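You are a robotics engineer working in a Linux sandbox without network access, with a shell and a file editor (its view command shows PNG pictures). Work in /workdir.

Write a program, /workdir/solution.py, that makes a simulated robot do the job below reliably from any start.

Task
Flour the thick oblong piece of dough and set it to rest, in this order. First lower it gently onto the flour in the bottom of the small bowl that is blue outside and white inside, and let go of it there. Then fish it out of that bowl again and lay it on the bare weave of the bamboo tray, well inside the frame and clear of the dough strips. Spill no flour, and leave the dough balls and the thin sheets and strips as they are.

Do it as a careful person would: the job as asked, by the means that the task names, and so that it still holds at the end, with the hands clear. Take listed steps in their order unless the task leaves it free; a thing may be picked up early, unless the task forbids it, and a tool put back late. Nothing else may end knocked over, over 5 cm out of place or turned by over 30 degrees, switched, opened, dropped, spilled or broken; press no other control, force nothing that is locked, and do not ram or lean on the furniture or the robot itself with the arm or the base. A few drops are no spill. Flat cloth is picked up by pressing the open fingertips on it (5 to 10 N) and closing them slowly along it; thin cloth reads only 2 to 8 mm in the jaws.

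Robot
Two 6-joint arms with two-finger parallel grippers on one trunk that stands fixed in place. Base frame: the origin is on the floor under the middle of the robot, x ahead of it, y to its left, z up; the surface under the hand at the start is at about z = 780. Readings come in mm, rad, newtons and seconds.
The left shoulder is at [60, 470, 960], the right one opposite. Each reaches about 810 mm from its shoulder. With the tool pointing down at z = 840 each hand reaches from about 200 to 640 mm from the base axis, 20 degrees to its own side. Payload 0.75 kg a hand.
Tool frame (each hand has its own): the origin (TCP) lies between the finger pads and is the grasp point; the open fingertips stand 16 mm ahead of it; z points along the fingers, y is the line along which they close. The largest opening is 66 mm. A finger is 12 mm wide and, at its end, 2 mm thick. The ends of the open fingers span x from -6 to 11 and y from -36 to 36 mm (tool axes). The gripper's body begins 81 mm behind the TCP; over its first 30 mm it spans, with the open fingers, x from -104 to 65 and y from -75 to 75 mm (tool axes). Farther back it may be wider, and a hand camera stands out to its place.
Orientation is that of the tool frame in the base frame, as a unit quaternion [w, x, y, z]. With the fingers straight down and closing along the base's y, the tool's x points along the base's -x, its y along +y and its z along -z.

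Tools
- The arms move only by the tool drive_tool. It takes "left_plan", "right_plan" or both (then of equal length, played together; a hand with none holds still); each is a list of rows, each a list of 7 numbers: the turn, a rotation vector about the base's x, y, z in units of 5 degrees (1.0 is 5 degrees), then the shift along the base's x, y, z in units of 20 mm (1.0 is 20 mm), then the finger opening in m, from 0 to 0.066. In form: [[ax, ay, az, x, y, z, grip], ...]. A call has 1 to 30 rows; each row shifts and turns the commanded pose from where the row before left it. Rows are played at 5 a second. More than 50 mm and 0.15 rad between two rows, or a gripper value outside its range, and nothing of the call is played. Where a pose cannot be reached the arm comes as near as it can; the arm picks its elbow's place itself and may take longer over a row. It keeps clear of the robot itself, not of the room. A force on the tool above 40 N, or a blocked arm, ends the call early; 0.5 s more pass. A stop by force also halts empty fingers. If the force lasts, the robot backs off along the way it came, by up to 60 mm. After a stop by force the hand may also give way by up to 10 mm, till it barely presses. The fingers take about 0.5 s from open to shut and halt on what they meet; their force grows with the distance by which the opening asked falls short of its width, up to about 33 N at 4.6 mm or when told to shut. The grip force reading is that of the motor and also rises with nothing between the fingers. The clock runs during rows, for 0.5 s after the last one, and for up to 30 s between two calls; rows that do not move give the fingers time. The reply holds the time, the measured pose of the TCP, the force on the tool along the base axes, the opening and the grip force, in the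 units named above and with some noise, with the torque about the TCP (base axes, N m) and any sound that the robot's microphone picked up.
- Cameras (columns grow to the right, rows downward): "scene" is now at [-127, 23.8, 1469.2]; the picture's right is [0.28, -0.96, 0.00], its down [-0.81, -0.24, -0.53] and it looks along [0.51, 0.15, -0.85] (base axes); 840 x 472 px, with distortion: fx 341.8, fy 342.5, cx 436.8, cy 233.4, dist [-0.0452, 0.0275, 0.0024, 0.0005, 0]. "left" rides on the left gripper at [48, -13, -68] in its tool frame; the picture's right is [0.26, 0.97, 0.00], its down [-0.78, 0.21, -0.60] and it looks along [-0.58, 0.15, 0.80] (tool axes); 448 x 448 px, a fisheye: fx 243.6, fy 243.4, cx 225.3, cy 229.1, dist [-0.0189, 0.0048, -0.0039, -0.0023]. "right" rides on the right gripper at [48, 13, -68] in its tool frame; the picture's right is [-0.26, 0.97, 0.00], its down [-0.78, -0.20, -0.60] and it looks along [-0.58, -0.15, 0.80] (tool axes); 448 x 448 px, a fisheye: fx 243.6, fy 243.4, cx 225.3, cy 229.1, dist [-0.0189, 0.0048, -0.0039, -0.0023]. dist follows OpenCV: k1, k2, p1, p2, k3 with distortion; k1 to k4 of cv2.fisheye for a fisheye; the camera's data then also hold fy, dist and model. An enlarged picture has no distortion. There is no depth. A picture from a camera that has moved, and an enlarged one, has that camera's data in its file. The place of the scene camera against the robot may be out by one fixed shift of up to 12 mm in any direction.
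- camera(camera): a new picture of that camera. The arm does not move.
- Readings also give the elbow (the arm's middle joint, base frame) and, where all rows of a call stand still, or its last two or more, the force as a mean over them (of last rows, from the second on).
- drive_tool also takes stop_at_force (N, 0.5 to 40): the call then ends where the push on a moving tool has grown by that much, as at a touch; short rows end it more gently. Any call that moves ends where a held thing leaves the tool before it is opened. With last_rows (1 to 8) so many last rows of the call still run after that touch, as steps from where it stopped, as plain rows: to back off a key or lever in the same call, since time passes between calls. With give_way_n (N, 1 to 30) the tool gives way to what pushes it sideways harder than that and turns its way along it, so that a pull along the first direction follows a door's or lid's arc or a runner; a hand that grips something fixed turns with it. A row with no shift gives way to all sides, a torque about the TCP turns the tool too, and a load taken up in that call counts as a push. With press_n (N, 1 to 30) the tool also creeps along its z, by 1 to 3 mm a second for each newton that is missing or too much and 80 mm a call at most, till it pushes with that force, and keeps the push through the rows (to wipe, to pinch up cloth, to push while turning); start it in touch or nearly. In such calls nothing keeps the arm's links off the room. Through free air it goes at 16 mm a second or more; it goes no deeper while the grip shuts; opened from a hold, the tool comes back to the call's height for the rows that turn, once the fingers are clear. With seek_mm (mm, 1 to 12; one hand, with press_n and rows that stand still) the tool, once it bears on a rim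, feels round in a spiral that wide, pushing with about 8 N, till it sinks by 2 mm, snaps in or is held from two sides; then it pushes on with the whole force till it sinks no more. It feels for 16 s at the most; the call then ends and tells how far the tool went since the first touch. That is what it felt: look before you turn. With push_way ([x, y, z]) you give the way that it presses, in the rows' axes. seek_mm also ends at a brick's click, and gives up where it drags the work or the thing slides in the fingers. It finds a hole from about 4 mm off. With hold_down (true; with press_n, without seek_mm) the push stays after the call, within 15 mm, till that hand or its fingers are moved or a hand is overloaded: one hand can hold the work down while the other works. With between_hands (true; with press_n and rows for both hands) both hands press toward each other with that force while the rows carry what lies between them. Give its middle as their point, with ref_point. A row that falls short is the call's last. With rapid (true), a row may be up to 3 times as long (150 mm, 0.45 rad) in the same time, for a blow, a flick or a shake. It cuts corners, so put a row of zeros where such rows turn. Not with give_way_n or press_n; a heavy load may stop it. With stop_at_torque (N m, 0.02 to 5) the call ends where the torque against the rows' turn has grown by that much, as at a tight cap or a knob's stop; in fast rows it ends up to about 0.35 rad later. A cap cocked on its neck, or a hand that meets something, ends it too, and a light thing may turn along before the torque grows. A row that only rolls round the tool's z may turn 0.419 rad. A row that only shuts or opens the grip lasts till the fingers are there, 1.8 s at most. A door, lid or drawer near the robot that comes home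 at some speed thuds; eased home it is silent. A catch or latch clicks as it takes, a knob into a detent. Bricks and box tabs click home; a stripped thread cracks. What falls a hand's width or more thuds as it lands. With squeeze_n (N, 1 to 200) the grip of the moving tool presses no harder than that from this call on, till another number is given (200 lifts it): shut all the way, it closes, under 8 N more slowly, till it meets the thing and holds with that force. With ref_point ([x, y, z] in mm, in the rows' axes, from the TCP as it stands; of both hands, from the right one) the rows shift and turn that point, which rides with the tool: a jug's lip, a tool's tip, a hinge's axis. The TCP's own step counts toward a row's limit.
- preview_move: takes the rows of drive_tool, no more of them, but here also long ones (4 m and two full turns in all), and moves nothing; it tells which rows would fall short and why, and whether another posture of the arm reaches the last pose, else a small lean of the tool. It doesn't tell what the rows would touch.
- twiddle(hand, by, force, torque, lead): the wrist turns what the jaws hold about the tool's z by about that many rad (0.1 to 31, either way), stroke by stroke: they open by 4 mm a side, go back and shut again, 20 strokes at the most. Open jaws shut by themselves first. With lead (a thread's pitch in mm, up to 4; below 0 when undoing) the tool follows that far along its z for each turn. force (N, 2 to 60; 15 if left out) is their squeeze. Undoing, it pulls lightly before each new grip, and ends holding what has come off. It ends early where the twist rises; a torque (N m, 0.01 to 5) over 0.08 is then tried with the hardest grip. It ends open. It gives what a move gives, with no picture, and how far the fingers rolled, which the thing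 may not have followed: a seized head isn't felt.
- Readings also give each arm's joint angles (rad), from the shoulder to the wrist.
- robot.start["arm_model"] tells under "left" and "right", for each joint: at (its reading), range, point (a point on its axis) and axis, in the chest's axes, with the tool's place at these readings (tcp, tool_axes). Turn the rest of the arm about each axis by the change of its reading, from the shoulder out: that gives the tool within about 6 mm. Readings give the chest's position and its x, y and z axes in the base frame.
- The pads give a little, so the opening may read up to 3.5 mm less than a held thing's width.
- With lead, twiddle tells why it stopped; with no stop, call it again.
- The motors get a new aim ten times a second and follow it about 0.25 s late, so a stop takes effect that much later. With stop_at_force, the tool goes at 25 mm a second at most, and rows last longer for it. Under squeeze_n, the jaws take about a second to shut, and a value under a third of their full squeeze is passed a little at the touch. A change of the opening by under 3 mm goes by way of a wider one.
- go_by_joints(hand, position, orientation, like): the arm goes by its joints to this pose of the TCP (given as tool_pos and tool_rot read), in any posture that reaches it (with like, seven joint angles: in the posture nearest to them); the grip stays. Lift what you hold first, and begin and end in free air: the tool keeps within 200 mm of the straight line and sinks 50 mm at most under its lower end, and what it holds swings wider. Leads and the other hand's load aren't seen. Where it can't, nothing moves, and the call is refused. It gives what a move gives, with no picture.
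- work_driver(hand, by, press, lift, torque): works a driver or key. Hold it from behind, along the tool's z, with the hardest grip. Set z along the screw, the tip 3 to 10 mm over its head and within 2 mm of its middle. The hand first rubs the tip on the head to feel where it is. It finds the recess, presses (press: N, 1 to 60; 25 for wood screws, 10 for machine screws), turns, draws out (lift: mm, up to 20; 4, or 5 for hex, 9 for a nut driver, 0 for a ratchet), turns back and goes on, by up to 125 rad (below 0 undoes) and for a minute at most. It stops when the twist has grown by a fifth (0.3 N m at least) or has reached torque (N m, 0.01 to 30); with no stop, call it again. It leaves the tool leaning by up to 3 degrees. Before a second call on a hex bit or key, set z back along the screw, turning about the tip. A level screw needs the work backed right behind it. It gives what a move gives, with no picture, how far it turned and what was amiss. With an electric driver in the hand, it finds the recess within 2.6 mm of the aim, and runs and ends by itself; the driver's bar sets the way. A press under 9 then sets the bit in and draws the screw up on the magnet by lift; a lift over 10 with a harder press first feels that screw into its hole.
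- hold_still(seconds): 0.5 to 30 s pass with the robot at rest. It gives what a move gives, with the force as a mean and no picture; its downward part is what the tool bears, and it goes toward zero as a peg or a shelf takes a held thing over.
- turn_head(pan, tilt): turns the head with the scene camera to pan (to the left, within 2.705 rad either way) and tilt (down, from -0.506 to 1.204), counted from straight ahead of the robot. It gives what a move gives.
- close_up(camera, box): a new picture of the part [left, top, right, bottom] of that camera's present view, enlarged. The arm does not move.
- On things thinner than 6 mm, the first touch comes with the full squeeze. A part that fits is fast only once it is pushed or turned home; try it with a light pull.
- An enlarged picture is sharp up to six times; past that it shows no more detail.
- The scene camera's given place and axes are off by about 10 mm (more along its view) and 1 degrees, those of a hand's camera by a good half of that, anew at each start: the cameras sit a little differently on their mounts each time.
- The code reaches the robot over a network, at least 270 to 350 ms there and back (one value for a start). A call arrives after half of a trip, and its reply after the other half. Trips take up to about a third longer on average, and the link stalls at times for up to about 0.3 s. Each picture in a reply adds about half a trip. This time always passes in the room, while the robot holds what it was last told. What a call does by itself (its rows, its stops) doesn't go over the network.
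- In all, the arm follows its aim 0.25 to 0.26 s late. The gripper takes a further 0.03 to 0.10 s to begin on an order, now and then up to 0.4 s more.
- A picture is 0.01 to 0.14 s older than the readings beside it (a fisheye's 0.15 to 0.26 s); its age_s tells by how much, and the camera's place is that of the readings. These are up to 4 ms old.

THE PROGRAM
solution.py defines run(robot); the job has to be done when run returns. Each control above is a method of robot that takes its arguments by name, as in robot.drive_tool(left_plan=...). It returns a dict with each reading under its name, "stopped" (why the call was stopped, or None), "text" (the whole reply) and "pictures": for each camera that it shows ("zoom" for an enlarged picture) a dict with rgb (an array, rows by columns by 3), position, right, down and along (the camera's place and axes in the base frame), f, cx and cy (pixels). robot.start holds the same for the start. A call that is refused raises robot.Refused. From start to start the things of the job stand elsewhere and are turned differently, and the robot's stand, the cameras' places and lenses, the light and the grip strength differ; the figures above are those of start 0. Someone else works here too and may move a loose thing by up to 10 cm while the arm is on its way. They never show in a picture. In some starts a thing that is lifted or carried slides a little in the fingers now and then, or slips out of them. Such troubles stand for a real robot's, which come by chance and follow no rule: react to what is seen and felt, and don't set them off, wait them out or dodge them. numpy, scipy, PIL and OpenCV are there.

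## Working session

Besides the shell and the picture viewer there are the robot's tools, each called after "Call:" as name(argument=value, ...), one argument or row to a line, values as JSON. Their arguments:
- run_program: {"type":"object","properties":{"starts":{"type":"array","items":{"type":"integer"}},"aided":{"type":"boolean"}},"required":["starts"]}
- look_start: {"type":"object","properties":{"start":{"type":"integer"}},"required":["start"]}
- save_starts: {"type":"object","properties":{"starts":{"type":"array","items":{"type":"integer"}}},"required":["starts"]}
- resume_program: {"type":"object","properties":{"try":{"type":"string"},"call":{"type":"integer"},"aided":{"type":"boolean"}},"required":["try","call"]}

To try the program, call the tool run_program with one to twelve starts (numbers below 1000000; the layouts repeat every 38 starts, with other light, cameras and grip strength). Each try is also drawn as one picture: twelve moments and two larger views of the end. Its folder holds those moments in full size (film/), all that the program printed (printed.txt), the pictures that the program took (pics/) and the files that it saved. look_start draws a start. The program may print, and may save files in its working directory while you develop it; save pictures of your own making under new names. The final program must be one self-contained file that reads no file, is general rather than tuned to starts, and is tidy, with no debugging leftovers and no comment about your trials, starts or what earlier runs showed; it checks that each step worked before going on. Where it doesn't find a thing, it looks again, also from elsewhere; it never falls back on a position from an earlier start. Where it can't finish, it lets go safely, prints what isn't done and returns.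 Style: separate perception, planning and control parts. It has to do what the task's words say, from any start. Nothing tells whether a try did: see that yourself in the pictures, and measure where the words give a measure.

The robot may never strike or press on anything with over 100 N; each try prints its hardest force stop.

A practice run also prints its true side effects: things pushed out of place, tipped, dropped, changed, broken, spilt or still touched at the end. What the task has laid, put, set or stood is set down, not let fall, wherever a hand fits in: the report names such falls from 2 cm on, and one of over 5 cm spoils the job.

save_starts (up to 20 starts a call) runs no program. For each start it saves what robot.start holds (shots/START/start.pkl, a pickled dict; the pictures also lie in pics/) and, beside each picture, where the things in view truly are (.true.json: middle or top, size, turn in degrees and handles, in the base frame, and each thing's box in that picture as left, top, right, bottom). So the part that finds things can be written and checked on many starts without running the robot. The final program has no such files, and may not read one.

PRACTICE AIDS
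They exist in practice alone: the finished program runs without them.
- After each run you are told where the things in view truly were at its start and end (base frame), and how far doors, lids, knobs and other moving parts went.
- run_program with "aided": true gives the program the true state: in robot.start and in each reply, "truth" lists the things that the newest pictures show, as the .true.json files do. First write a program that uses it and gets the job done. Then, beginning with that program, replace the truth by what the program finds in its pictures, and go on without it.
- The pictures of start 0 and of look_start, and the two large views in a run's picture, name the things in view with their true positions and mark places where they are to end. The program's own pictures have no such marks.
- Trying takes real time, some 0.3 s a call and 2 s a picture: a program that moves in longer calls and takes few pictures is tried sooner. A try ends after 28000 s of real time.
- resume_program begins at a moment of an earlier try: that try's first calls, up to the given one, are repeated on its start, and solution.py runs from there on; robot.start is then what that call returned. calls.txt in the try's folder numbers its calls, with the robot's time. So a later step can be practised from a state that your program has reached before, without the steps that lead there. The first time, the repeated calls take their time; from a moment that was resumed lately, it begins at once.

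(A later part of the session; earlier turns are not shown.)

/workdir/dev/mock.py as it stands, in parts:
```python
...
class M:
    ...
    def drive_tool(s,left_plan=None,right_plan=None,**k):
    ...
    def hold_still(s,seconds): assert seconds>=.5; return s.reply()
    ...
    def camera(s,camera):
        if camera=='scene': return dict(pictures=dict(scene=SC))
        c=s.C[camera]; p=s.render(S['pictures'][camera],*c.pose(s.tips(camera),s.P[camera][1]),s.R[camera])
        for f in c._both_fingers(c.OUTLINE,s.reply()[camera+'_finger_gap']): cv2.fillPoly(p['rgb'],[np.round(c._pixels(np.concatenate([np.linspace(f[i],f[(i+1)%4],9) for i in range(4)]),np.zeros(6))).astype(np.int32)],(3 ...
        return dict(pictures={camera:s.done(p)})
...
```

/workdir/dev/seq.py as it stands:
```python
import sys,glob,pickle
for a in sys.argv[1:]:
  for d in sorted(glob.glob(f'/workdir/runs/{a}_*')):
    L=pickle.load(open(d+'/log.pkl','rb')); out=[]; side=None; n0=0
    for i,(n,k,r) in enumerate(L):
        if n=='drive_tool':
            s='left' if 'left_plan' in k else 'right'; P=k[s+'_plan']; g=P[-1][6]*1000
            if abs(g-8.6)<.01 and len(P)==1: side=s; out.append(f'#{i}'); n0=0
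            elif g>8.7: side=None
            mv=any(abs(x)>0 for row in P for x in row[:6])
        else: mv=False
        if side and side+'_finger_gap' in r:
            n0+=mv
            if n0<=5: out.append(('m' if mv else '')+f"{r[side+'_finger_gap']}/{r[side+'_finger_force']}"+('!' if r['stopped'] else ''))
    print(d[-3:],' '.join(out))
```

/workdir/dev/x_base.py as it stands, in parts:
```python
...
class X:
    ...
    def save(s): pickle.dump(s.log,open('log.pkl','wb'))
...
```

```bash
cd /workdir && grep -v '^$' runs/143_start1039/printed.txt | grep -v ' pic ' | head -60 | cut -c1-190; ls runs/142_start1039/pics | head -60 | tr '\n' ' '; cat dev/peek.py
```

```text
[1] t3 l [ 300.4  558.7 1041.4] err [ 0.6 -1.4  1.3] rot [-1.4  0.7 -0.1] hd 180 lean 2 F [-11.  -5.  -9.] gap 66.1 0.1
[2] t6 r [ 300.2 -560.6 1044.5] err [ 0.4 -0.7  4.4] rot [1.  0.5 0. ] hd -180 lean 1 F [-9.  4. -8.] gap 66.0 0.0
    site_at Site(place=array([ 491.8, -276.4]), z=780.0, in_bowl=False, crease=None)
    plan_grasp [ 492.  -276.4] yaw 86 w 69.1 mid [ 491.8 -276.4] area 5338
    site_at Site(place=array([431.8, -54.4]), z=803.0, in_bowl=True, crease=None)
[6] t13 r [374.2 -74.8 924.2] err [-1.9 -3.2 -8.8] rot [-0.7 -0.3 -0. ] hd -132 lean 1 F [-13. -17.  -5.] gap 43.7 0.1
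[8] t16 r [ 404.4 -104.7  890.5] err [-2.   1.1 -2.5] rot [0.  0.  0.3] hd -130 lean 0 F [1. 1. 5.] gap 22.0 0.1
[10] t21 r [380.4 -92.1 877.6] err [0.2 0.3 1.6] rot [ 0.2 -0.4 -0.1] hd -130 lean 0 F [12. 13. -3.] gap 66.0 0.1
[12] t24 r [399.3 -65.9 873. ] err [1.8 2.3 1. ] rot [-0.2  0.2  0.1] hd -130 lean 0 F [3. 4. 4.] gap 36.2 0.0
    fit_hand_error [ 3.4  0.6 -2.1] 3.6 bowl [416.6 -42.7] misfit 0.82 mount [-1.5  6.  -6.5  0.3 -0.1 -0.5]
    fit_hand_error [ 3.4  0.6 -1.8] 3.6 bowl [416.3 -42.5] misfit 2.23 mount [-1.5  6.  -6.5  0.3 -0.1 -0.5]
    fit_hand_error [ 3.4  0.6 -1.9] 3.6 bowl [416.4 -42.6] misfit 2.22 mount [-1.5  6.  -6.5  0.3 -0.1 -0.5]
Looking again, since the bowl's rim does not show alike from all sides.
[14] t31 r [398.6 -65.2 905.4] err [-0.6  0.6 -2.6] rot [0.1 0.2 0.1] hd -130 lean 0 F [ 0. -1. -9.] gap 36.2 0.1
[15] t34 r [ 303.5 -561.7 1046.9] err [ 3.7 -1.8  6.8] rot [-0.6 -0.5  0.2] hd -180 lean 1 F [-9.  5. -9.] gap 36.2 0.0
    site_at Site(place=array([ 491.8, -276.4]), z=780.0, in_bowl=False, crease=None)
    plan_grasp [ 492.  -276.4] yaw 86 w 69.1 mid [ 491.8 -276.4] area 5338
    site_at Site(place=array([431.8, -54.4]), z=803.0, in_bowl=True, crease=None)
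[17] t40 r [373.2 -72.8 938.1] err [-2.9 -1.2 -4.9] rot [-1.2 -0.2 -0.3] hd -132 lean 1 F [-13. -18.  -5.] gap 43.8 0.1
[19] t43 r [407.2 -86.2 899.4] err [-0.8  1.4 -3.6] rot [ 0.   0.3 -0. ] hd -130 lean 0 F [3. 5. 5.] gap 22.3 0.1
[21] t47 r [385.3 -87.8 888.2] err [ 0.8 -2.9  2.2] rot [ 0.  -0.6  0. ] hd -130 lean 1 F [14. 16. -0.] gap 65.6 0.0
[23] t51 r [401.3 -59.2 883. ] err [ 1.5 -0.2  1. ] rot [-0.5  0.  -0.1] hd -130 lean 1 F [3. 2. 3.] gap 36.1 0.0
    fit_hand_error [ 3.4  0.7 -1. ] 3.4 bowl [415.8 -42.5] misfit 0.64 mount [-1.6  6.  -6.4  0.4 -0.  -0.6]
    fit_hand_error [ 3.4  0.6 -1.1] 3.3 bowl [416.  -42.5] misfit 0.43 mount [-1.6  6.  -6.4  0.4 -0.  -0.6]
    fit_hand_error [ 3.4  0.6 -1.1] 3.4 bowl [416.  -42.5] misfit 0.44 mount [-1.6  6.  -6.4  0.4 -0.  -0.6]
[25] t59 r [399.8 -58.9 892.2] err [-1.5  0.4 -1.8] rot [-0.1  0.2  0.1] hd -131 lean 3 F [-0. -1. -9.] gap 36.1 0.0
[26] t60 r [400.5 -58.4 907.3] err [ 0.7  0.5 -0.7] rot [ 0. -0. -0.] hd -131 lean 3 F [-0. -1. -9.] gap 36.1 0.0
[27] t64 r [ 301.4 -558.5 1050.1] err [ 1.6  1.4 10. ] rot [-0.3 -0.5  0.8] hd -179 lean 1 F [-10.   4.  -9.] gap 36.1 0.0
    site_at Site(place=array([ 474. , -259.6]), z=780.0, in_bowl=False, crease=None)
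    plan_grasp [ 474.  -259.6] yaw 90 w 68.0 mid [ 474.  -259.6] area 5078
    site_at Site(place=array([415.9, -42.4]), z=803.0, in_bowl=True, crease=None)
[29] t69 r [ 472.  -261.9  900.2] err [-2.  -2.3 -3.8] rot [ 0.2  0.2 -0.7] hd -91 lean 0 F [-15.  -8.  -2.] gap 65.9 0.1
    plan_grasp [ 475.1 -258.5] yaw 90 w 62.1 mid [ 475.1 -258.5] area 4645
[31] t71 r [ 474.1 -256.9  873.4] err [-1.   1.6 -0.6] rot [ 0.2 -0.1  0.3] hd -90 lean 0 F [3. 1. 7.] gap 65.9 0.1
    plan_grasp [ 474.6 -258.2] yaw 90 w 61.9 mid [ 474.7 -258.2] area 4624
[33] t73 r [ 474.1 -258.3  829.5] err [-0.5 -0.1 -0.5] rot [ 0.1 -0.1  0.2] hd -90 lean 0 F [3. 2. 5.] gap 65.9 0.0
    plan_grasp [ 474.9 -258.2] yaw 90 w 61.4 mid [ 474.8 -258.2] area 4620
[35] t75 r [ 473.8 -258.6  809.3] err [-1.1 -0.3 -0.7] rot [-0.   0.3 -0. ] hd -90 lean 0 F [4. 1. 5.] gap 65.9 0.2
    plan_grasp [ 475.3 -257.6] yaw 88 w 61.8 mid [ 475.5 -257.6] area 4682
[37] t77 r [ 474.3 -258.6  794.7] err [-0.9 -1.  -0.3] rot [-0.2  0.2  0. ] hd -92 lean 0 F [2. 0. 6.] gap 65.9 0.0
[39] t79 sink [11.7] [ 474.3 -257.   783.9] F [4. 0. 5.] gap 65.9 0.1
[40] t80 sink [2.] [ 474.2 -257.3  783.1] F [ 2.  0. 10.] gap 65.9 0.1
[41] t81 sink [2.] [ 474.3 -257.3  783.1] F [ 3.  2. 14.] gap 65.9 0.1
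[42] t82 sink [-2.2] [ 474.3 -257.3  783.1] F [ 9.  5. 12.] gap 65.9 0.0
   STOP stopped in row 14 (right hand): the held thing left the tool; the commanded pose is now th
[45] t90 grip [14.] [ 469.9 -256.8  782.9] F [-2. -1.  0.] gap 11.9 2.6
[46] t92 r [ 469.5 -256.3  818.9] err [-0.3  0.6 -3.1] rot [-0.1  0.5 -0.2] hd -92 lean 1 F [-2. -1. -9.] gap 11.8 1.5
[47] t94 r [ 470.7 -255.2  872.7] err [ 1.2  1.1 -1.3] rot [-0.1  0.1  0. ] hd -92 lean 1 F [-0. -0. -9.] gap 11.8 1.7
    yaw_for 120
    detour [ 415.9 -229.6]
[48] t97 r [ 416.4 -231.4  876.9] err [ 0.6 -1.9  2.9] rot [-2.6 -0.5  0.5] hd -145 lean 3 F [15. 11. -4.] gap 11.8 1.3
[49] t101 r [416.2 -45.5 868. ] err [ 0.4 -3.1 -6. ] rot [-0.3  0.3 -0.2] hd -60 lean 0 F [-17. -21.  -2.] gap 11.8 2.0
    see_bowl [411.2 -40.1]
[51] t102 r [412.2 -40.1 869.1] err [ 1.1 -0.  -0.9] rot [-0.1  0.3 -0.1] hd -60 lean 0 F [-4. -6. -7.] gap 11.8 1.4
    see_bowl [411. -40.]
[53] t104 r [412.3 -38.2 861.2] err [1.3 1.8 3.2] rot [ 0.3 -0.3  0. ] hd -60 lean 0 F [17. 21. -1.] gap 11.8 1.5
    see_bowl [410.9 -40.2]
[55] t106 r [408.4 -41.5 831. ] err [-2.5 -1.3 -2. ] rot [-0.2 -0.2  0.1] hd -60 lean 0 F [3. 4. 6.] gap 11.8 1.3
[56] t108 r [410.  -37.1 816.7] err [-0.9  3.1  0.7] rot [0.2 0.  0.1] hd -60 lean 0 F [ -9. -11.   2.] gap 11.8 1.5
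[57] t109 sink [4.] [411.4 -36.6 814.6] F [-6. -6.  4.] gap 11.8 1.7
000_left.json 000_left.png 000_right.json 000_right.png 000_scene.json 000_scene.png 005_scene.json 005_scene.png 006_zoom.json 006_zoom.png 009_right.json 009_right.png 011_right.json 011_right.png 014_right.json 014_right.png 016_right.json 016_right.png 020_zoom.json 020_zoom.png 023_right.json 023_right.png 025_right.json 025_right.png 028_right.json 028_right.png 030_right.json 030_right.png 035_zoom.json 035_zoom.png 038_right.json 038_right.png 040_right.json 040_right.png 042_right.json 042_right.png 045_right.json 045_right.png 047_right.json 047_right.png 051_right.json 051_right.png 063_zoom.json 063_zoom.png 066_right.json 066_right.png 068_right.json 068_right.png 070_right.json 070_right.png 073_right.json 073_right.png 087_zoom.json 087_zoom.png 089_right.json 089_right.png 091_right.json 091_right.png 094_right.json 094_right.png import numpy as np
def run(robot):
    r=robot.start
    if 'left_tool_pos' not in r: r=robot.hold_still(seconds=0.5)
    h=min(('left','right'),key=lambda s:r[s+'_tool_pos'][2])
    p=robot.camera(camera=h)
    print(h,r[h+'_tool_pos'],r[h+'_finger_gap'],r[h+'_finger_force'],r.get('stopped'),[np.round(np.array(t['centre'])-r[h+'_tool_pos']).tolist() for t in p.get('truth',[]) if t['name'].startswith('flatt')],[l for l in r['text'].split('\n') if 'sound' in l or 'hear' in l])
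```

```bash
cd /workdir && cat > solution.py <<'E'
import numpy as np
def run(robot):
    r=robot.start
    print({k:r[k] for k in r if k.startswith('right_') and 'elbow' not in k}, r.get('stopped'))
    print(r['text'][-300:])
    p=robot.camera(camera='right')
    print([t['centre'] for t in p.get('truth',[]) if t['name'].startswith('flatt')])
E
python - <<'E'
from PIL import Image
ims=[Image.open(f'/workdir/runs/142_start1039/pics/{n}_right.png') for n in ('047','051','073','094')]
m=Image.new('RGB',(448*4,448))
for i,im in enumerate(ims): m.paste(im,(448*i,0))
m.save('/tmp/m2.png')
E
```

```text
(no output)
```

Call:
resume_program(
  try="142_start1039",
  call=45,
  aided=true,
)

```text
start 1039: the program ran to its end; ended at 91 s after 1 calls; force stops 0; side effects: none; picture: runs/144_start1039/film.png
truly, at the start (base frame, mm): flattened dough piece middle [477.0, -265.0, 784.0]; cereal bowl middle [412.0, -47.0, 814.0], turned 131.0 degrees; bamboo tray middle [780.0, 373.0, 796.0], turned -90.0 degrees; floury dough bowl middle [658.0, 8.0, 827.0], turned -90.0 degrees; dough lump middle [666.0, 24.0, 827.0]; purple spatula middle [572.0, -346.0, 784.0], turned -151.0 degrees
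truly, at the end (base frame, mm): flattened dough piece middle [477.0, -265.0, 784.0]; cereal bowl middle [412.0, -47.0, 814.0], turned 131.0 degrees; bamboo tray middle [780.0, 373.0, 796.0], turned -90.0 degrees; purple spatula middle [572.0, -346.0, 784.0], turned -151.0 degrees; dough sheet middle [726.0, -335.0, 782.0]; pasta machine crank middle [553.0, -545.0, 871.0], turned to -0.0 degrees (shut 0.0, open 360.0); dough sheet middle [790.0, -335.0, 782.0]; floury dough bowl middle [658.0, 8.0, 827.0], turned -90.0 degrees; dough lump middle [666.0, 24.0, 827.0]; plain roller middle [616.0, -598.0, 880.0], turned to -0.0 degrees (shut 0.0, open 360.0); dough sheet middle [854.0, -326.0, 782.0]; thickness dial middle [718.0, -586.0, 880.0], turned to 45.0 degrees (shut 0.0, open 270.0); right wide noodle roller middle [612.0, -666.0, 887.0], turned to 0.0 degrees (shut 0.0, open 360.0)
truly, parts that move: pasta machine crank turns from 0 (shut) to 360 (open) degrees: -0 at the start, -0 to -0 on the way, -0 at the end; plain roller turns from 0 (shut) to 360 (open) degrees: -0 at the start, -0 to -0 on the way, -0 at the end; thickness dial turns from 0 (shut) to 270 (open) degrees: 45 at the start, 45 to 45 on the way, 45 at the end; right wide noodle roller turns from 0 (shut) to 360 (open) degrees: 0 at the start, 0 to 0 on the way, 0 at the end
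{'right_tool_pos': [473.6, -259.4, 795.8], 'right_tool_rot': [0.001, 0.707, -0.706, 0.03], 'right_force': [-3.7, -3.1, 14.5], 'right_ft_torque': [0.15, 0.36, 0.11], 'right_finger_gap': 66.0, 'right_finger_force': 0.4, 'right_joint angles': [0.496, 0.604, 0.0, 1.602, -0.073, 0.922, -1.033]} None
ngles: [0.496, 0.604, 0.0, 1.602, -0.073, 0.922, -1.033]
right_elbow: [254.8, -363.2, 1172.6]
right joints allow a turn about the tool's z of: [4.014, -1.92]
chest position: [-0.5, 0.2, 960.1]
chest axes: [[1.0, 0.0, 0.0004], [0.0, 1.0, -0.0001], [-0.0004, 0.0001, 1.0]]
head pan, tilt: [0.101, 0.85]
[[477.0, -265.0, 784.0]]
```

Call:
resume_program(
  try="142_start1039",
  call=46,
  aided=true,
)

```text
start 1039: the program ran to its end; ended at 93 s after 1 calls; force stops 1, the hardest at 40 N; side effects: dough piece is still touched; picture: runs/145_start1039/film.png
truly, at the start (base frame, mm): flattened dough piece middle [477.0, -265.0, 784.0]; cereal bowl middle [412.0, -47.0, 814.0], turned 131.0 degrees; bamboo tray middle [780.0, 373.0, 796.0], turned -90.0 degrees; floury dough bowl middle [658.0, 8.0, 827.0], turned -90.0 degrees; dough lump middle [666.0, 24.0, 827.0]; purple spatula middle [572.0, -346.0, 784.0], turned -151.0 degrees
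truly, at the end (base frame, mm): flattened dough piece middle [469.0, -265.0, 785.0]; cereal bowl middle [412.0, -47.0, 814.0], turned 131.0 degrees; bamboo tray middle [780.0, 373.0, 796.0], turned -90.0 degrees; purple spatula middle [572.0, -346.0, 784.0], turned -151.0 degrees; dough sheet middle [726.0, -335.0, 782.0]; pasta machine crank middle [553.0, -545.0, 871.0], turned to -0.0 degrees (shut 0.0, open 360.0); dough sheet middle [790.0, -335.0, 782.0]; floury dough bowl middle [658.0, 8.0, 827.0], turned -90.0 degrees; dough lump middle [666.0, 24.0, 827.0]; plain roller middle [616.0, -598.0, 880.0], turned to -0.0 degrees (shut 0.0, open 360.0); dough sheet middle [854.0, -326.0, 782.0]; thickness dial middle [718.0, -586.0, 880.0], turned to 45.0 degrees (shut 0.0, open 270.0); right wide noodle roller middle [612.0, -666.0, 887.0], turned to 0.0 degrees (shut 0.0, open 360.0)
truly, parts that move: pasta machine crank turns from 0 (shut) to 360 (open) degrees: -0 at the start, -0 to -0 on the way, -0 at the end; plain roller turns from 0 (shut) to 360 (open) degrees: -0 at the start, -0 to -0 on the way, -0 at the end; thickness dial turns from 0 (shut) to 270 (open) degrees: 45 at the start, 45 to 45 on the way, 45 at the end; right wide noodle roller turns from 0 (shut) to 360 (open) degrees: 0 at the start, 0 to 0 on the way, 0 at the end
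{'right_tool_pos': [469.8, -258.8, 795.5], 'right_tool_rot': [0.005, 0.71, -0.704, 0.025], 'right_force': [-2.1, 0.2, -1.1], 'right_mean force': [-5.89, -2.42, 16.63], 'right_ft_torque': [0.16, -0.28, 0.03], 'right_finger_gap': 40.3, 'right_finger_force': 0.8, 'right_joint angles': [0.497, 0.602, 0.0, 1.606, -0.063, 0.93, -1.044]} stopped in row 6 (right hand): the force on the tool passed its limit at 40 N (the readings are from after the stop); the commanded pose is now the measured one
, 960.1]
chest axes: [[1.0, 0.0, 0.0], [0.0, 1.0, 0.0], [0.0, 0.0, 1.0]]
head pan, tilt: [0.101, 0.85]
stops so far: 1, the hardest at 40 N
stopped in row 6 (right hand): the force on the tool passed its limit at 40 N (the readings are from after the stop); the commanded pose is now the measured one
[[469.0, -265.0, 785.0]]
```

View /tmp/m2.png

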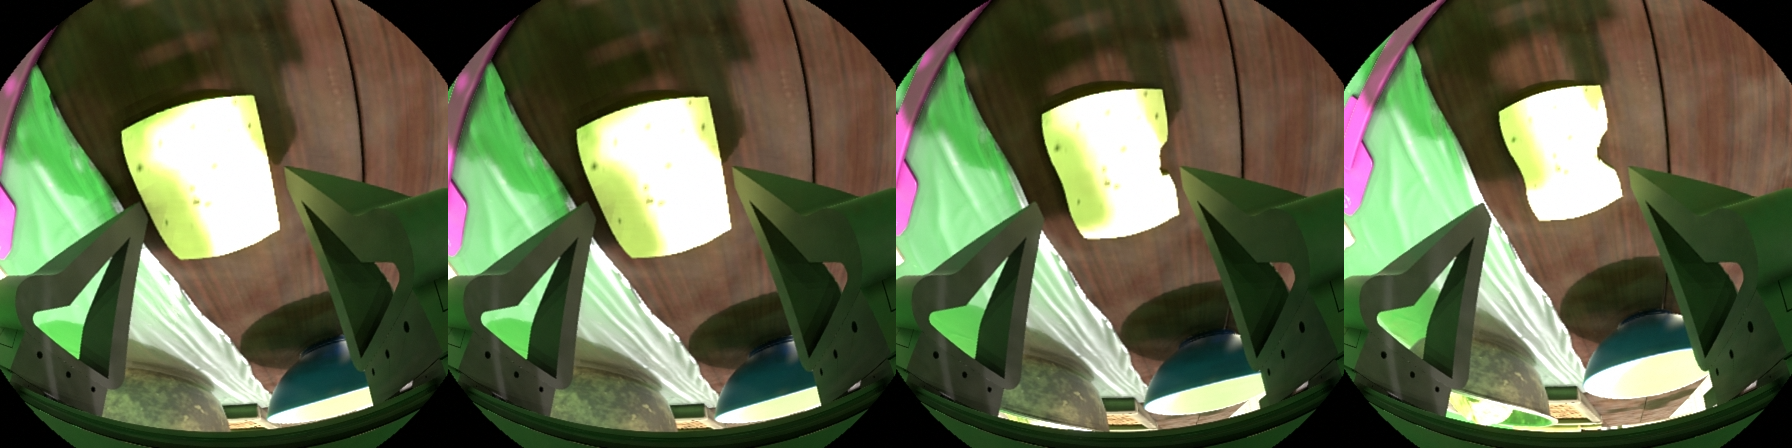

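```bash
cd /workdir && cat > dev/cx.py <<'E'
import sys
d=float(sys.argv[1]); h=sys.argv[2] if len(sys.argv)>2 else 'right'
open('/workdir/solution.py','w').write(f'''import numpy as np
def run(robot):
    h="{h}"
    def show(n,r): print(n,r[h+'_tool_pos'],r[h+'_force'],r.get(h+'_mean force'),r[h+'_finger_gap'],r[h+'_finger_force'],(r.get('stopped') or '')[:70])
    def go(n,rows,**k):
        r=robot.drive_tool(**{{h+'_plan':rows}},**k); show(n,r); return r
    show('start',robot.start)
    if {d}: go('back',[[0,0,0,0,0,{d}/20,.066]])
    r=go('close',[[0]*6+[g/1000] for g in np.linspace(66,14,15)[1:]],squeeze_n=200)
    go('hold',[[0]*6+[.007]],squeeze_n=2)
    go('lift',[[0,0,0,0,0,7/20,.007]]*7)
    p=robot.camera(camera=h)
    print([t['centre'] for t in p.get('truth',[]) if t['name'].startswith('flatt')])
''')
E
python dev/cx.py 0
```

```text
(no output)
```

Call:
resume_program(
  try="142_start1039",
  call=45,
  aided=true,
)

```text
start 1039: the program ran to its end; ended at 97 s after 4 calls; force stops 1, the hardest at 40 N; side effects: dough piece is still touched; picture: runs/146_start1039/film.png
truly, at the start (base frame, mm): flattened dough piece middle [477.0, -265.0, 784.0]; cereal bowl middle [412.0, -47.0, 814.0], turned 131.0 degrees; bamboo tray middle [780.0, 373.0, 796.0], turned -90.0 degrees; floury dough bowl middle [658.0, 8.0, 827.0], turned -90.0 degrees; dough lump middle [666.0, 24.0, 827.0]; purple spatula middle [572.0, -346.0, 784.0], turned -151.0 degrees
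truly, at the end (base frame, mm): flattened dough piece middle [464.0, -266.0, 821.0]; cereal bowl middle [412.0, -47.0, 814.0], turned 131.0 degrees; bamboo tray middle [780.0, 373.0, 796.0], turned -90.0 degrees; purple spatula middle [572.0, -346.0, 784.0], turned -151.0 degrees; dough sheet middle [726.0, -335.0, 782.0]; pasta machine crank middle [553.0, -545.0, 871.0], turned to -0.0 degrees (shut 0.0, open 360.0); floury dough bowl middle [658.0, 8.0, 827.0], turned -90.0 degrees; dough sheet middle [790.0, -335.0, 782.0]; dough lump middle [666.0, 24.0, 827.0]; plain roller middle [616.0, -598.0, 880.0], turned to -0.0 degrees (shut 0.0, open 360.0); dough sheet middle [854.0, -326.0, 782.0]; thickness dial middle [718.0, -586.0, 880.0], turned to 45.0 degrees (shut 0.0, open 270.0); right wide noodle roller middle [612.0, -666.0, 887.0], turned to 0.0 degrees (shut 0.0, open 360.0)
truly, parts that move: pasta machine crank turns from 0 (shut) to 360 (open) degrees: -0 at the start, -0 to -0 on the way, -0 at the end; plain roller turns from 0 (shut) to 360 (open) degrees: -0 at the start, -0 to -0 on the way, -0 at the end; thickness dial turns from 0 (shut) to 270 (open) degrees: 45 at the start, 45 to 45 on the way, 45 at the end; right wide noodle roller turns from 0 (shut) to 360 (open) degrees: 0 at the start, 0 to 0 on the way, 0 at the end
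start [473.6, -259.4, 795.8] [-3.7, -3.1, 14.5] None 66.0 0.4 
close [469.8, -258.7, 795.3] [-2.4, -1.1, -1.5] [-5.95, -2.44, 16.18] 40.4 0.4 stopped in row 6 (right hand): the force on the tool passed its limit 
hold [469.5, -258.5, 795.2] [-2.9, -1.1, 0.3] [0.52, 0.1, 1.6] 38.7 1.6 
lift [466.0, -260.9, 830.3] [-1.3, -1.9, -9.8] None 20.8 1.0 
[[464.0, -267.0, 821.0]]
```

```bash
cd /workdir && python dev/cx.py 3
```

```text
(no output)
```

Call:
resume_program(
  try="142_start1039",
  call=45,
  aided=true,
)

```text
start 1039: the program ran to its end; ended at 100 s after 5 calls; force stops 0; side effects: dough piece is still touched; picture: runs/147_start1039/film.png
truly, at the start (base frame, mm): flattened dough piece middle [477.0, -265.0, 784.0]; cereal bowl middle [412.0, -47.0, 814.0], turned 131.0 degrees; bamboo tray middle [780.0, 373.0, 796.0], turned -90.0 degrees; floury dough bowl middle [658.0, 8.0, 827.0], turned -90.0 degrees; dough lump middle [666.0, 24.0, 827.0]; purple spatula middle [572.0, -346.0, 784.0], turned -151.0 degrees
truly, at the end (base frame, mm): flattened dough piece middle [464.0, -268.0, 812.0]; cereal bowl middle [412.0, -47.0, 814.0], turned 131.0 degrees; bamboo tray middle [780.0, 373.0, 796.0], turned -90.0 degrees; purple spatula middle [572.0, -346.0, 784.0], turned -151.0 degrees; dough sheet middle [726.0, -335.0, 782.0]; pasta machine crank middle [553.0, -545.0, 871.0], turned to -0.0 degrees (shut 0.0, open 360.0); floury dough bowl middle [658.0, 8.0, 827.0], turned -90.0 degrees; dough sheet middle [790.0, -335.0, 782.0]; dough lump middle [666.0, 24.0, 827.0]; plain roller middle [616.0, -598.0, 880.0], turned to -0.0 degrees (shut 0.0, open 360.0); dough sheet middle [854.0, -326.0, 782.0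]; thickness dial middle [718.0, -586.0, 880.0], turned to 45.0 degrees (shut 0.0, open 270.0); right wide noodle roller middle [612.0, -666.0, 887.0], turned to 0.0 degrees (shut 0.0, open 360.0)
truly, parts that move: pasta machine crank turns from 0 (shut) to 360 (open) degrees: -0 at the start, -0 to -0 on the way, -0 at the end; plain roller turns from 0 (shut) to 360 (open) degrees: -0 at the start, -0 to -0 on the way, -0 at the end; thickness dial turns from 0 (shut) to 270 (open) degrees: 45 at the start, 45 to 45 on the way, 45 at the end; right wide noodle roller turns from 0 (shut) to 360 (open) degrees: 0 at the start, 0 to 0 on the way, 0 at the end
start [473.6, -259.4, 795.8] [-3.7, -3.1, 14.5] None 66.0 0.4 
back [473.5, -259.4, 795.9] [-3.5, -2.0, 8.2] None 66.0 0.0 
close [469.6, -258.6, 795.2] [-7.0, -1.7, 11.8] [-5.97, -1.9, 12.5] 8.5 10.8 
hold [471.1, -258.5, 795.4] [-6.1, -1.3, 8.9] [-5.22, -1.47, 9.74] 14.5 1.1 
lift [465.5, -262.3, 820.3] [-1.6, 0.1, -9.1] None 9.6 2.4 
[[464.0, -268.0, 812.0]]
```

Call:
resume_program(
  try="142_start1039",
  call=64,
  aided=true,
)

```text
start 1039: the program ran to its end; ended at 130 s after 5 calls; force stops 1, the hardest at 40 N; side effects: dough piece is still touched; picture: runs/148_start1039/film.png
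truly, at the start (base frame, mm): flattened dough piece middle [477.0, -265.0, 784.0]; cereal bowl middle [412.0, -47.0, 814.0], turned 131.0 degrees; bamboo tray middle [780.0, 373.0, 796.0], turned -90.0 degrees; floury dough bowl middle [658.0, 8.0, 827.0], turned -90.0 degrees; dough lump middle [666.0, 24.0, 827.0]; purple spatula middle [572.0, -346.0, 784.0], turned -151.0 degrees
truly, at the end (base frame, mm): flattened dough piece middle [459.0, -268.0, 814.0]; cereal bowl middle [412.0, -47.0, 814.0], turned 131.0 degrees; bamboo tray middle [780.0, 373.0, 796.0], turned -90.0 degrees; purple spatula middle [572.0, -346.0, 784.0], turned -151.0 degrees; dough sheet middle [726.0, -335.0, 782.0]; pasta machine crank middle [553.0, -545.0, 871.0], turned to -0.0 degrees (shut 0.0, open 360.0); floury dough bowl middle [658.0, 8.0, 827.0], turned -90.0 degrees; dough sheet middle [790.0, -335.0, 782.0]; dough lump middle [666.0, 24.0, 827.0]; plain roller middle [616.0, -598.0, 880.0], turned to -0.0 degrees (shut 0.0, open 360.0); dough sheet middle [854.0, -326.0, 782.0]; thickness dial middle [718.0, -586.0, 880.0], turned to 45.0 degrees (shut 0.0, open 270.0); right wide noodle roller middle [612.0, -666.0, 887.0], turned to 0.0 degrees (shut 0.0, open 360.0)
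truly, parts that move: pasta machine crank turns from 0 (shut) to 360 (open) degrees: -0 at the start, -0 to -0 on the way, -0 at the end; plain roller turns from 0 (shut) to 360 (open) degrees: -0 at the start, -0 to -0 on the way, -0 at the end; thickness dial turns from 0 (shut) to 270 (open) degrees: 45 at the start, 45 to 45 on the way, 45 at the end; right wide noodle roller turns from 0 (shut) to 360 (open) degrees: 0 at the start, 0 to 0 on the way, 0 at the end; right fine noodle roller turns from 0 (shut) to 360 (open) degrees: 0 at the start, 0 to 0 on the way, 0 at the end
start [467.1, -257.4, 795.8] [-7.9, -5.1, 11.9] None 66.0 1.1 
back [467.0, -257.4, 795.9] [-1.2, -1.0, 7.6] None 66.0 0.9 
close [463.1, -256.2, 795.2] [-4.2, -0.2, 9.9] [-2.55, -0.31, 9.97] 15.3 6.6 
hold [464.4, -256.5, 795.6] [-6.7, -3.2, 5.7] [-6.2, -2.01, 7.78] 8.8 3.5 
lift [459.7, -259.7, 823.6] [0.1, 0.5, -10.0] None 8.8 2.7 
[[459.0, -268.0, 814.0]]
```

```bash
cd /workdir/dev && python seq.py 134 143; cat hf.py; python hf.py 134; sed -n 60,125p ../runs/135_start1027/calls.txt | tr '\n' ';'; cat hx.py
```

```text
323 #71 7.2/3.2 5.6/3.3 5.6/2.9 5.5/3.9 m5.5/3.4 m5.4/3.0 m5.4/3.0 m5.4/2.2 m5.4/3.3
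324 #84 9.0/1.1 6.1/1.6! 4.6/2.6 4.6/2.7 4.6/2.7 m4.6/2.2 m4.6/2.2 m4.6/1.9 m4.6/1.8 m4.6/1.4
325 #82 8.0/0.5 4.6/3.5 4.6/3.1 4.6/3.4 m4.6/3.7 m4.6/3.8 m4.6/3.0! 4.6/3.2 m4.6/3.3 m4.6/2.7
326 #81 8.6/1.2 5.6/0.6! 4.6/1.3 4.7/1.8 4.7/1.6 m4.7/1.5 m4.7/1.8 m4.7/1.8 m4.7/1.4 m4.7/1.2
327 #89 8.5/2.9 5.0/4.2 5.0/3.9 5.0/4.1 m5.0/3.3 m5.0/3.9 m4.7/3.5 m4.7/3.7 m4.7/3.6
328 #114 8.7/0.9 4.8/2.3! 4.8/2.1 4.8/2.1 4.8/2.7 m4.8/2.5 m4.8/2.2 m4.8/2.7 m4.8/2.2 m4.8/2.0
356 #82 7.0/2.7 5.3/0.9! 4.5/1.0 4.6/1.8 4.6/2.0 m4.6/1.2 m4.6/1.5 m4.6/1.3 m4.6/1.5 m4.6/1.3 #121 8.5/0.1 4.7/3.4 4.9/3.4 4.9/3.0 m4.6/3.3 m4.6/2.9 m4.6/3.1 m4.5/2.4 m4.5/3.1
360 #86 5.7/7.4 4.7/4.2 4.7/4.4 4.8/3.7 m4.8/4.4 m4.8/4.1 m4.8/4.2 m4.8/3.6 m4.8/4.3
370 #87 8.5/2.1 5.8/2.1! 5.8/2.3 5.8/2.9 5.8/2.9 m5.8/2.1 m5.8/2.8 m5.8/2.0 m5.8/1.6 m5.8/2.0
375 #119 8.7/1.4 6.0/1.9! 5.2/2.1 5.2/2.4 5.2/2.5 m5.2/2.6 m5.2/2.5 m5.2/2.4 m5.2/1.6 m5.2/2.0
382 #92 8.3/0.6 5.1/1.6 5.1/1.5 5.1/1.5 m5.1/1.5 m5.1/1.6 m5.1/0.8 m5.1/1.1 m5.1/1.6
385 #83 7.7/2.1 4.8/4.4 4.8/3.6 4.8/3.9 m4.8/3.9 m4.8/3.6 m4.8/4.0 m4.7/3.5 m4.7/3.5
039 #100 7.7/3.4 7.9/3.1 7.9/2.2 7.5/2.6 m7.5/2.3 m7.4/2.0 m7.4/2.0 m7.4/2.3 m7.4/1.8
from lib import *
for a in sys.argv[1:]:
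  for d in sorted(glob.glob(f'/workdir/runs/{a}*')):
    r=d.split('/')[-1]; L=log(r); out=[]; cur=[]; h=None
    for i,(n,k,rep) in enumerate(L):
        if n!='drive_tool': continue
        h='left' if 'left_plan' in k else 'right'; P=np.array(k[h+'_plan']); g=P[-1][6]*1000
        if g<8:
            if np.abs(P[:,:6]).sum()>0: cur.append((rep[h+'_finger_gap'],rep[h+'_finger_force'],g))
        elif cur: out.append(np.array(cur)); cur=[]
    print(r[-3:],' | '.join(f'{c[0,2]:.1f}: {c[0,0]:.1f}>{c[-1,0]:.1f} F{np.median(c[:,1]):.1f}/{c[:,1].min():.1f}' for c in out))
323 7.0: 12.4>12.4 F1.2/0.7 | 4.5: 5.5>5.5 F3.0/2.2 | 7.0: 8.9>6.7 F1.2/0.2
324 7.0: 12.0>12.0 F1.4/0.6 | 4.5: 4.6>4.6 F1.9/1.4
325 7.0: 8.6>8.6 F2.0/1.6 | 4.5: 4.6>4.6 F3.2/2.4
326 7.0: 12.2>12.1 F1.4/1.0 | 4.5: 4.7>5.0 F1.8/1.2
327 7.0: 7.4>6.6 F3.1/2.8 | 4.5: 5.0>4.7 F3.7/3.3
328 7.0: 8.7>8.6 F2.2/1.9 | 7.0: 7.8>7.8 F1.6/1.1 | 4.5: 4.8>4.8 F2.3/2.0
356 7.0: 11.7>11.6 F1.6/0.7 | 4.5: 4.6>5.1 F1.4/1.1 | 4.5: 4.6>4.6 F3.0/2.4
360 7.0: 6.9>6.8 F3.4/2.8 | 4.5: 4.8>4.8 F3.8/3.5
370 7.0: 9.5>9.4 F1.7/1.2 | 4.5: 5.8>5.8 F2.1/1.6
375 7.0: 13.5>12.9 F1.4/0.8 | 7.0: 11.4>7.9 F1.4/0.9 | 4.5: 5.2>5.3 F2.4/1.4
382 7.0: 11.0>10.8 F1.4/0.9 | 4.5: 5.1>5.2 F1.4/0.8
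385 7.0: 6.4>6.3 F2.5/2.1 | 4.5: 4.8>4.8 F3.7/3.4
60 108.2 s drive_tool;61 112.7 s drive_tool;62 113.0 s close_up;63 117.4 s drive_tool;64 117.8 s camera;65 121.1 s drive_tool;66 121.5 s camera;67 125.9 s drive_tool;68 126.2 s camera;69 129.5 s drive_tool;70 129.8 s camera;71 137.5 s drive_tool;72 138.5 s drive_tool;73 141.8 s drive_tool;74 142.1 s close_up;75 146.3 s drive_tool;76 146.7 s camera;77 151.6 s drive_tool;78 151.9 s camera;79 152.5 s close_up;80 154.3 s drive_tool;81 154.6 s camera;82 155.2 s close_up;83 157.2 s drive_tool;84 159.0 s drive_tool;85 160.2 s drive_tool;86 161.5 s drive_tool;87 162.7 s drive_tool;88 163.7 s drive_tool;89 170.6 s drive_tool;90 172.4 s drive_tool;91 174.2 s drive_tool;92 176.2 s drive_tool;93 177.6 s hold_still;94 179.1 s drive_tool;95 180.2 s drive_tool;96 181.5 s hold_still;97 183.8 s drive_tool;98 185.2 s drive_tool;99 189.9 s drive_tool;100 191.2 s hold_still;101 193.8 s drive_tool;102 195.3 s drive_tool;103 197.5 s drive_tool;104 197.8 s close_up;105 202.0 s drive_tool;106 202.4 s camera;107 206.3 s drive_tool;108 206.6 s camera;109 208.8 s drive_tool;110 209.1 s camera;111 211.2 s drive_tool;112 211.5 s camera;113 213.3 s drive_tool;114 213.6 s camera;115 216.6 s drive_tool;116 217.8 s drive_tool;117 219.1 s drive_tool;118 220.1 s drive_tool;119 222.6 s drive_tool;120 223.8 s drive_tool;121 225.6 s drive_tool;122 227.3 s drive_tool;123 228.7 s hold_still;124 229.7 s drive_tool;125 230.7 s drive_tool;"""hx.py side 'pinch code' : pinch variant, then lift and swing, with truth"""
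import sys
open('/workdir/solution.py','w').write('''
import numpy as np
def run(robot):
    side=%r; now={}; out=[]
    def show(t,r): now.update(r); out.append(f"{t}:{r[side+'_finger_gap']}/{r[side+'_finger_force']}"+('STOP' if r['stopped'] else '')); return r[side+'_finger_force']
    def j(gs,sq=None,d=(0,0,0)):
        k={} if sq is None else dict(squeeze_n=sq); now['g']=gs[-1]
        return show(f'j{gs[-1]:.1f}' if not any(d) else 'mv',robot.drive_tool(**{side+'_plan':[[0,0,0]+[x/20/len(gs) for x in d]+[g/1000] for g in gs]},**k))
    def ramp(g): return j(list(np.linspace(38,g,int((38-g)/3.6)+1)[1:]),200)
    def h(s=.5): return show('h',robot.hold_still(seconds=s))
    def pic():
        r=robot.camera(camera=side)
        out.append(f"z{now[side+'_tool_pos'][2]-16:.0f}"+str([np.round(np.array(t['centre'])-now[side+'_tool_pos']).astype(int).tolist() for t in r.get('truth',[]) if t['name'].startswith('flatt')][0]))
    %s
    pic(); g=now['g']
    j([g]*7,d=(0,0,48)); j([g]*3,d=(0,0,30)); pic()
    s=1 if side=='left' else -1
    for _ in range(3):
        j([g]*6,d=(0,150*s,0)); j([g]*6,d=(0,-150*s,0))
    pic(); print(' '.join(out))
'''%(sys.argv[1],sys.argv[2]))
```

```bash
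cd /workdir/dev && python hx.py left "now['g']=4.5; h(); h(); h()"
```

```text
(no output)
```

Call:
resume_program(
  try="135_start1027",
  call=96,
  aided=true,
)

```text
start 1027: the program ran to its end; ended at 204 s after 14 calls; force stops 0; side effects: none; picture: runs/149_start1027/film.png
truly, at the start (base frame, mm): flattened dough piece middle [427.0, -215.0, 784.0]; cereal bowl middle [280.0, 116.0, 814.0], turned -58.0 degrees; bamboo tray middle [742.0, 454.0, 796.0], turned 89.0 degrees; floury dough bowl middle [608.0, 58.0, 827.0], turned -90.0 degrees; dough lump middle [616.0, 74.0, 827.0]; purple spatula middle [522.0, -296.0, 784.0], turned -151.0 degrees; rested dough strip middle [609.0, 483.0, 791.0], its own corners [[688.0, 466.0, 790.0], [688.0, 493.0, 791.0], [531.0, 499.0, 791.0], [530.0, 472.0, 791.0]], 100% lying open; rested dough strip middle [621.0, 520.0, 791.0], its own corners [[709.0, 504.0, 790.0], [709.0, 535.0, 791.0], [532.0, 536.0, 791.0], [533.0, 505.0, 791.0]], 100% lying open; rested dough strip middle [606.0, 559.0, 791.0], its own corners [[681.0, 544.0, 790.0], [681.0, 570.0, 790.0], [532.0, 573.0, 790.0], [532.0, 547.0, 790.0]], 100% lying open
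truly, at the end (base frame, mm): flattened dough piece middle [280.0, 290.0, 789.0]; cereal bowl middle [280.0, 116.0, 814.0], turned -58.0 degrees; bamboo tray middle [742.0, 454.0, 796.0], turned 89.0 degrees; pasta machine crank middle [503.0, -495.0, 871.0], turned to -0.0 degrees (shut 0.0, open 360.0); left wide noodle roller middle [563.0, -600.0, 887.0], turned to 0.0 degrees (shut 0.0, open 360.0); right wide noodle roller middle [562.0, -617.0, 887.0], turned to 0.0 degrees (shut 0.0, open 360.0); plain roller middle [566.0, -548.0, 880.0], turned to -0.0 degrees (shut 0.0, open 360.0); left fine noodle roller middle [561.0, -635.0, 887.0], turned to 0.0 degrees (shut 0.0, open 360.0); right fine noodle roller middle [560.0, -652.0, 887.0], turned to 0.0 degrees (shut 0.0, open 360.0); floury dough bowl middle [608.0, 58.0, 827.0], turned -90.0 degrees; dough lump middle [616.0, 74.0, 827.0]; thickness dial middle [668.0, -536.0, 880.0], turned to 45.0 degrees (shut 0.0, open 270.0)
truly, parts that move: pasta machine crank turns from 0 (shut) to 360 (open) degrees: -0 at the start, -0 to -0 on the way, -0 at the end; right fine noodle roller turns from 0 (shut) to 360 (open) degrees: 0 at the start, 0 to 0 on the way, 0 at the end; thickness dial turns from 0 (shut) to 270 (open) degrees: 45 at the start, 45 to 45 on the way, 45 at the end; left wide noodle roller turns from 0 (shut) to 360 (open) degrees: 0 at the start, 0 to 0 on the way, 0 at the end; right wide noodle roller turns from 0 (shut) to 360 (open) degrees: 0 at the start, 0 to 0 on the way, 0 at the end; plain roller turns from 0 (shut) to 360 (open) degrees: -0 at the start, -0 to -0 on the way, -0 at the end; left fine noodle roller turns from 0 (shut) to 360 (open) degrees: 0 at the start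, 0 to 0 on the way, 0 at the end
h:5.0/1.0 h:5.0/0.7 h:5.0/0.4 z799[-2, 1, -14] mv:5.1/0.7 mv:5.1/0.8 z864[-3, 1, -17] mv:5.1/1.2 mv:5.1/1.0 mv:5.1/0.9 mv:5.1/1.3 mv:5.2/0.1 mv:5.2/0.0 z882[-1, 166, -108]
```

```bash
cd /workdir/dev && python hx.py left "j([1.4],4); j([1.4],4); j([1.4],2); h()"
```

```text
(no output)
```

Call:
resume_program(
  try="135_start1027",
  call=96,
  aided=true,
)

```text
start 1027: the program ran to its end; ended at 205 s after 15 calls; force stops 0; side effects: dough piece is still touched; picture: runs/150_start1027/film.png
truly, at the start (base frame, mm): flattened dough piece middle [427.0, -215.0, 784.0]; cereal bowl middle [280.0, 116.0, 814.0], turned -58.0 degrees; bamboo tray middle [742.0, 454.0, 796.0], turned 89.0 degrees; floury dough bowl middle [608.0, 58.0, 827.0], turned -90.0 degrees; dough lump middle [616.0, 74.0, 827.0]; purple spatula middle [522.0, -296.0, 784.0], turned -151.0 degrees; rested dough strip middle [609.0, 483.0, 791.0], its own corners [[688.0, 466.0, 790.0], [688.0, 493.0, 791.0], [531.0, 499.0, 791.0], [530.0, 472.0, 791.0]], 100% lying open; rested dough strip middle [621.0, 520.0, 791.0], its own corners [[709.0, 504.0, 790.0], [709.0, 535.0, 791.0], [532.0, 536.0, 791.0], [533.0, 505.0, 791.0]], 100% lying open; rested dough strip middle [606.0, 559.0, 791.0], its own corners [[681.0, 544.0, 790.0], [681.0, 570.0, 790.0], [532.0, 573.0, 790.0], [532.0, 547.0, 790.0]], 100% lying open
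truly, at the end (base frame, mm): flattened dough piece middle [280.0, 125.0, 879.0]; cereal bowl middle [280.0, 116.0, 814.0], turned -58.0 degrees; bamboo tray middle [742.0, 454.0, 796.0], turned 89.0 degrees; pasta machine crank middle [503.0, -495.0, 871.0], turned to -0.0 degrees (shut 0.0, open 360.0); left wide noodle roller middle [563.0, -600.0, 887.0], turned to 0.0 degrees (shut 0.0, open 360.0); right wide noodle roller middle [562.0, -617.0, 887.0], turned to 0.0 degrees (shut 0.0, open 360.0); plain roller middle [566.0, -548.0, 880.0], turned to -0.0 degrees (shut 0.0, open 360.0); left fine noodle roller middle [561.0, -635.0, 887.0], turned to 0.0 degrees (shut 0.0, open 360.0); right fine noodle roller middle [560.0, -652.0, 887.0], turned to 0.0 degrees (shut 0.0, open 360.0); floury dough bowl middle [608.0, 58.0, 827.0], turned -90.0 degrees; dough lump middle [616.0, 74.0, 827.0]; thickness dial middle [668.0, -536.0, 880.0], turned to 45.0 degrees (shut 0.0, open 270.0)
truly, parts that move: pasta machine crank turns from 0 (shut) to 360 (open) degrees: -0 at the start, -0 to -0 on the way, -0 at the end; left wide noodle roller turns from 0 (shut) to 360 (open) degrees: 0 at the start, 0 to 0 on the way, 0 at the end; right wide noodle roller turns from 0 (shut) to 360 (open) degrees: 0 at the start, 0 to 0 on the way, 0 at the end; plain roller turns from 0 (shut) to 360 (open) degrees: -0 at the start, -0 to -0 on the way, -0 at the end; left fine noodle roller turns from 0 (shut) to 360 (open) degrees: 0 at the start, 0 to 0 on the way, 0 at the end; right fine noodle roller turns from 0 (shut) to 360 (open) degrees: 0 at the start, 0 to 0 on the way, 0 at the end; thickness dial turns from 0 (shut) to 270 (open) degrees: 45 at the start,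 45 to 45 on the way, 45 at the end
j1.4:3.3/5.6 j1.4:3.3/5.2 j1.4:3.6/3.3 h:3.6/3.4 z799[-1, 1, -13] mv:3.6/3.3 mv:3.6/3.5 z864[-3, 0, -16] mv:3.6/3.7 mv:3.6/3.7 mv:3.6/3.4 mv:3.6/3.7 mv:3.6/3.2 mv:3.6/2.7 z878[-2, 0, -16]
```

```bash
cd /workdir && cat > solution.py <<'E'
import numpy as np
def run(robot):
    def j(gs,sq):
        rows=[[0]*6+[g/1000] for g in gs]
        r=robot.drive_tool(left_plan=rows,right_plan=rows,squeeze_n=sq); return show(r)
    def show(r): return f"{r['left_finger_gap']}/{r['left_finger_force']},{r['right_finger_gap']}/{r['right_finger_force']}"+('!' if r['stopped'] else '')
    out=[j([8.6],200),j([4.5],4),j([4.5],2),j([1.4]*4,2)]+[show(robot.hold_still(seconds=.5)) for _ in range(3)]
    out+=['|',j([12],200),j([7],2),j([1.4]*4,2)]+[show(robot.hold_still(seconds=.5)) for _ in range(3)]
    print(' '.join(out))
E
```

```text
(no output)
```

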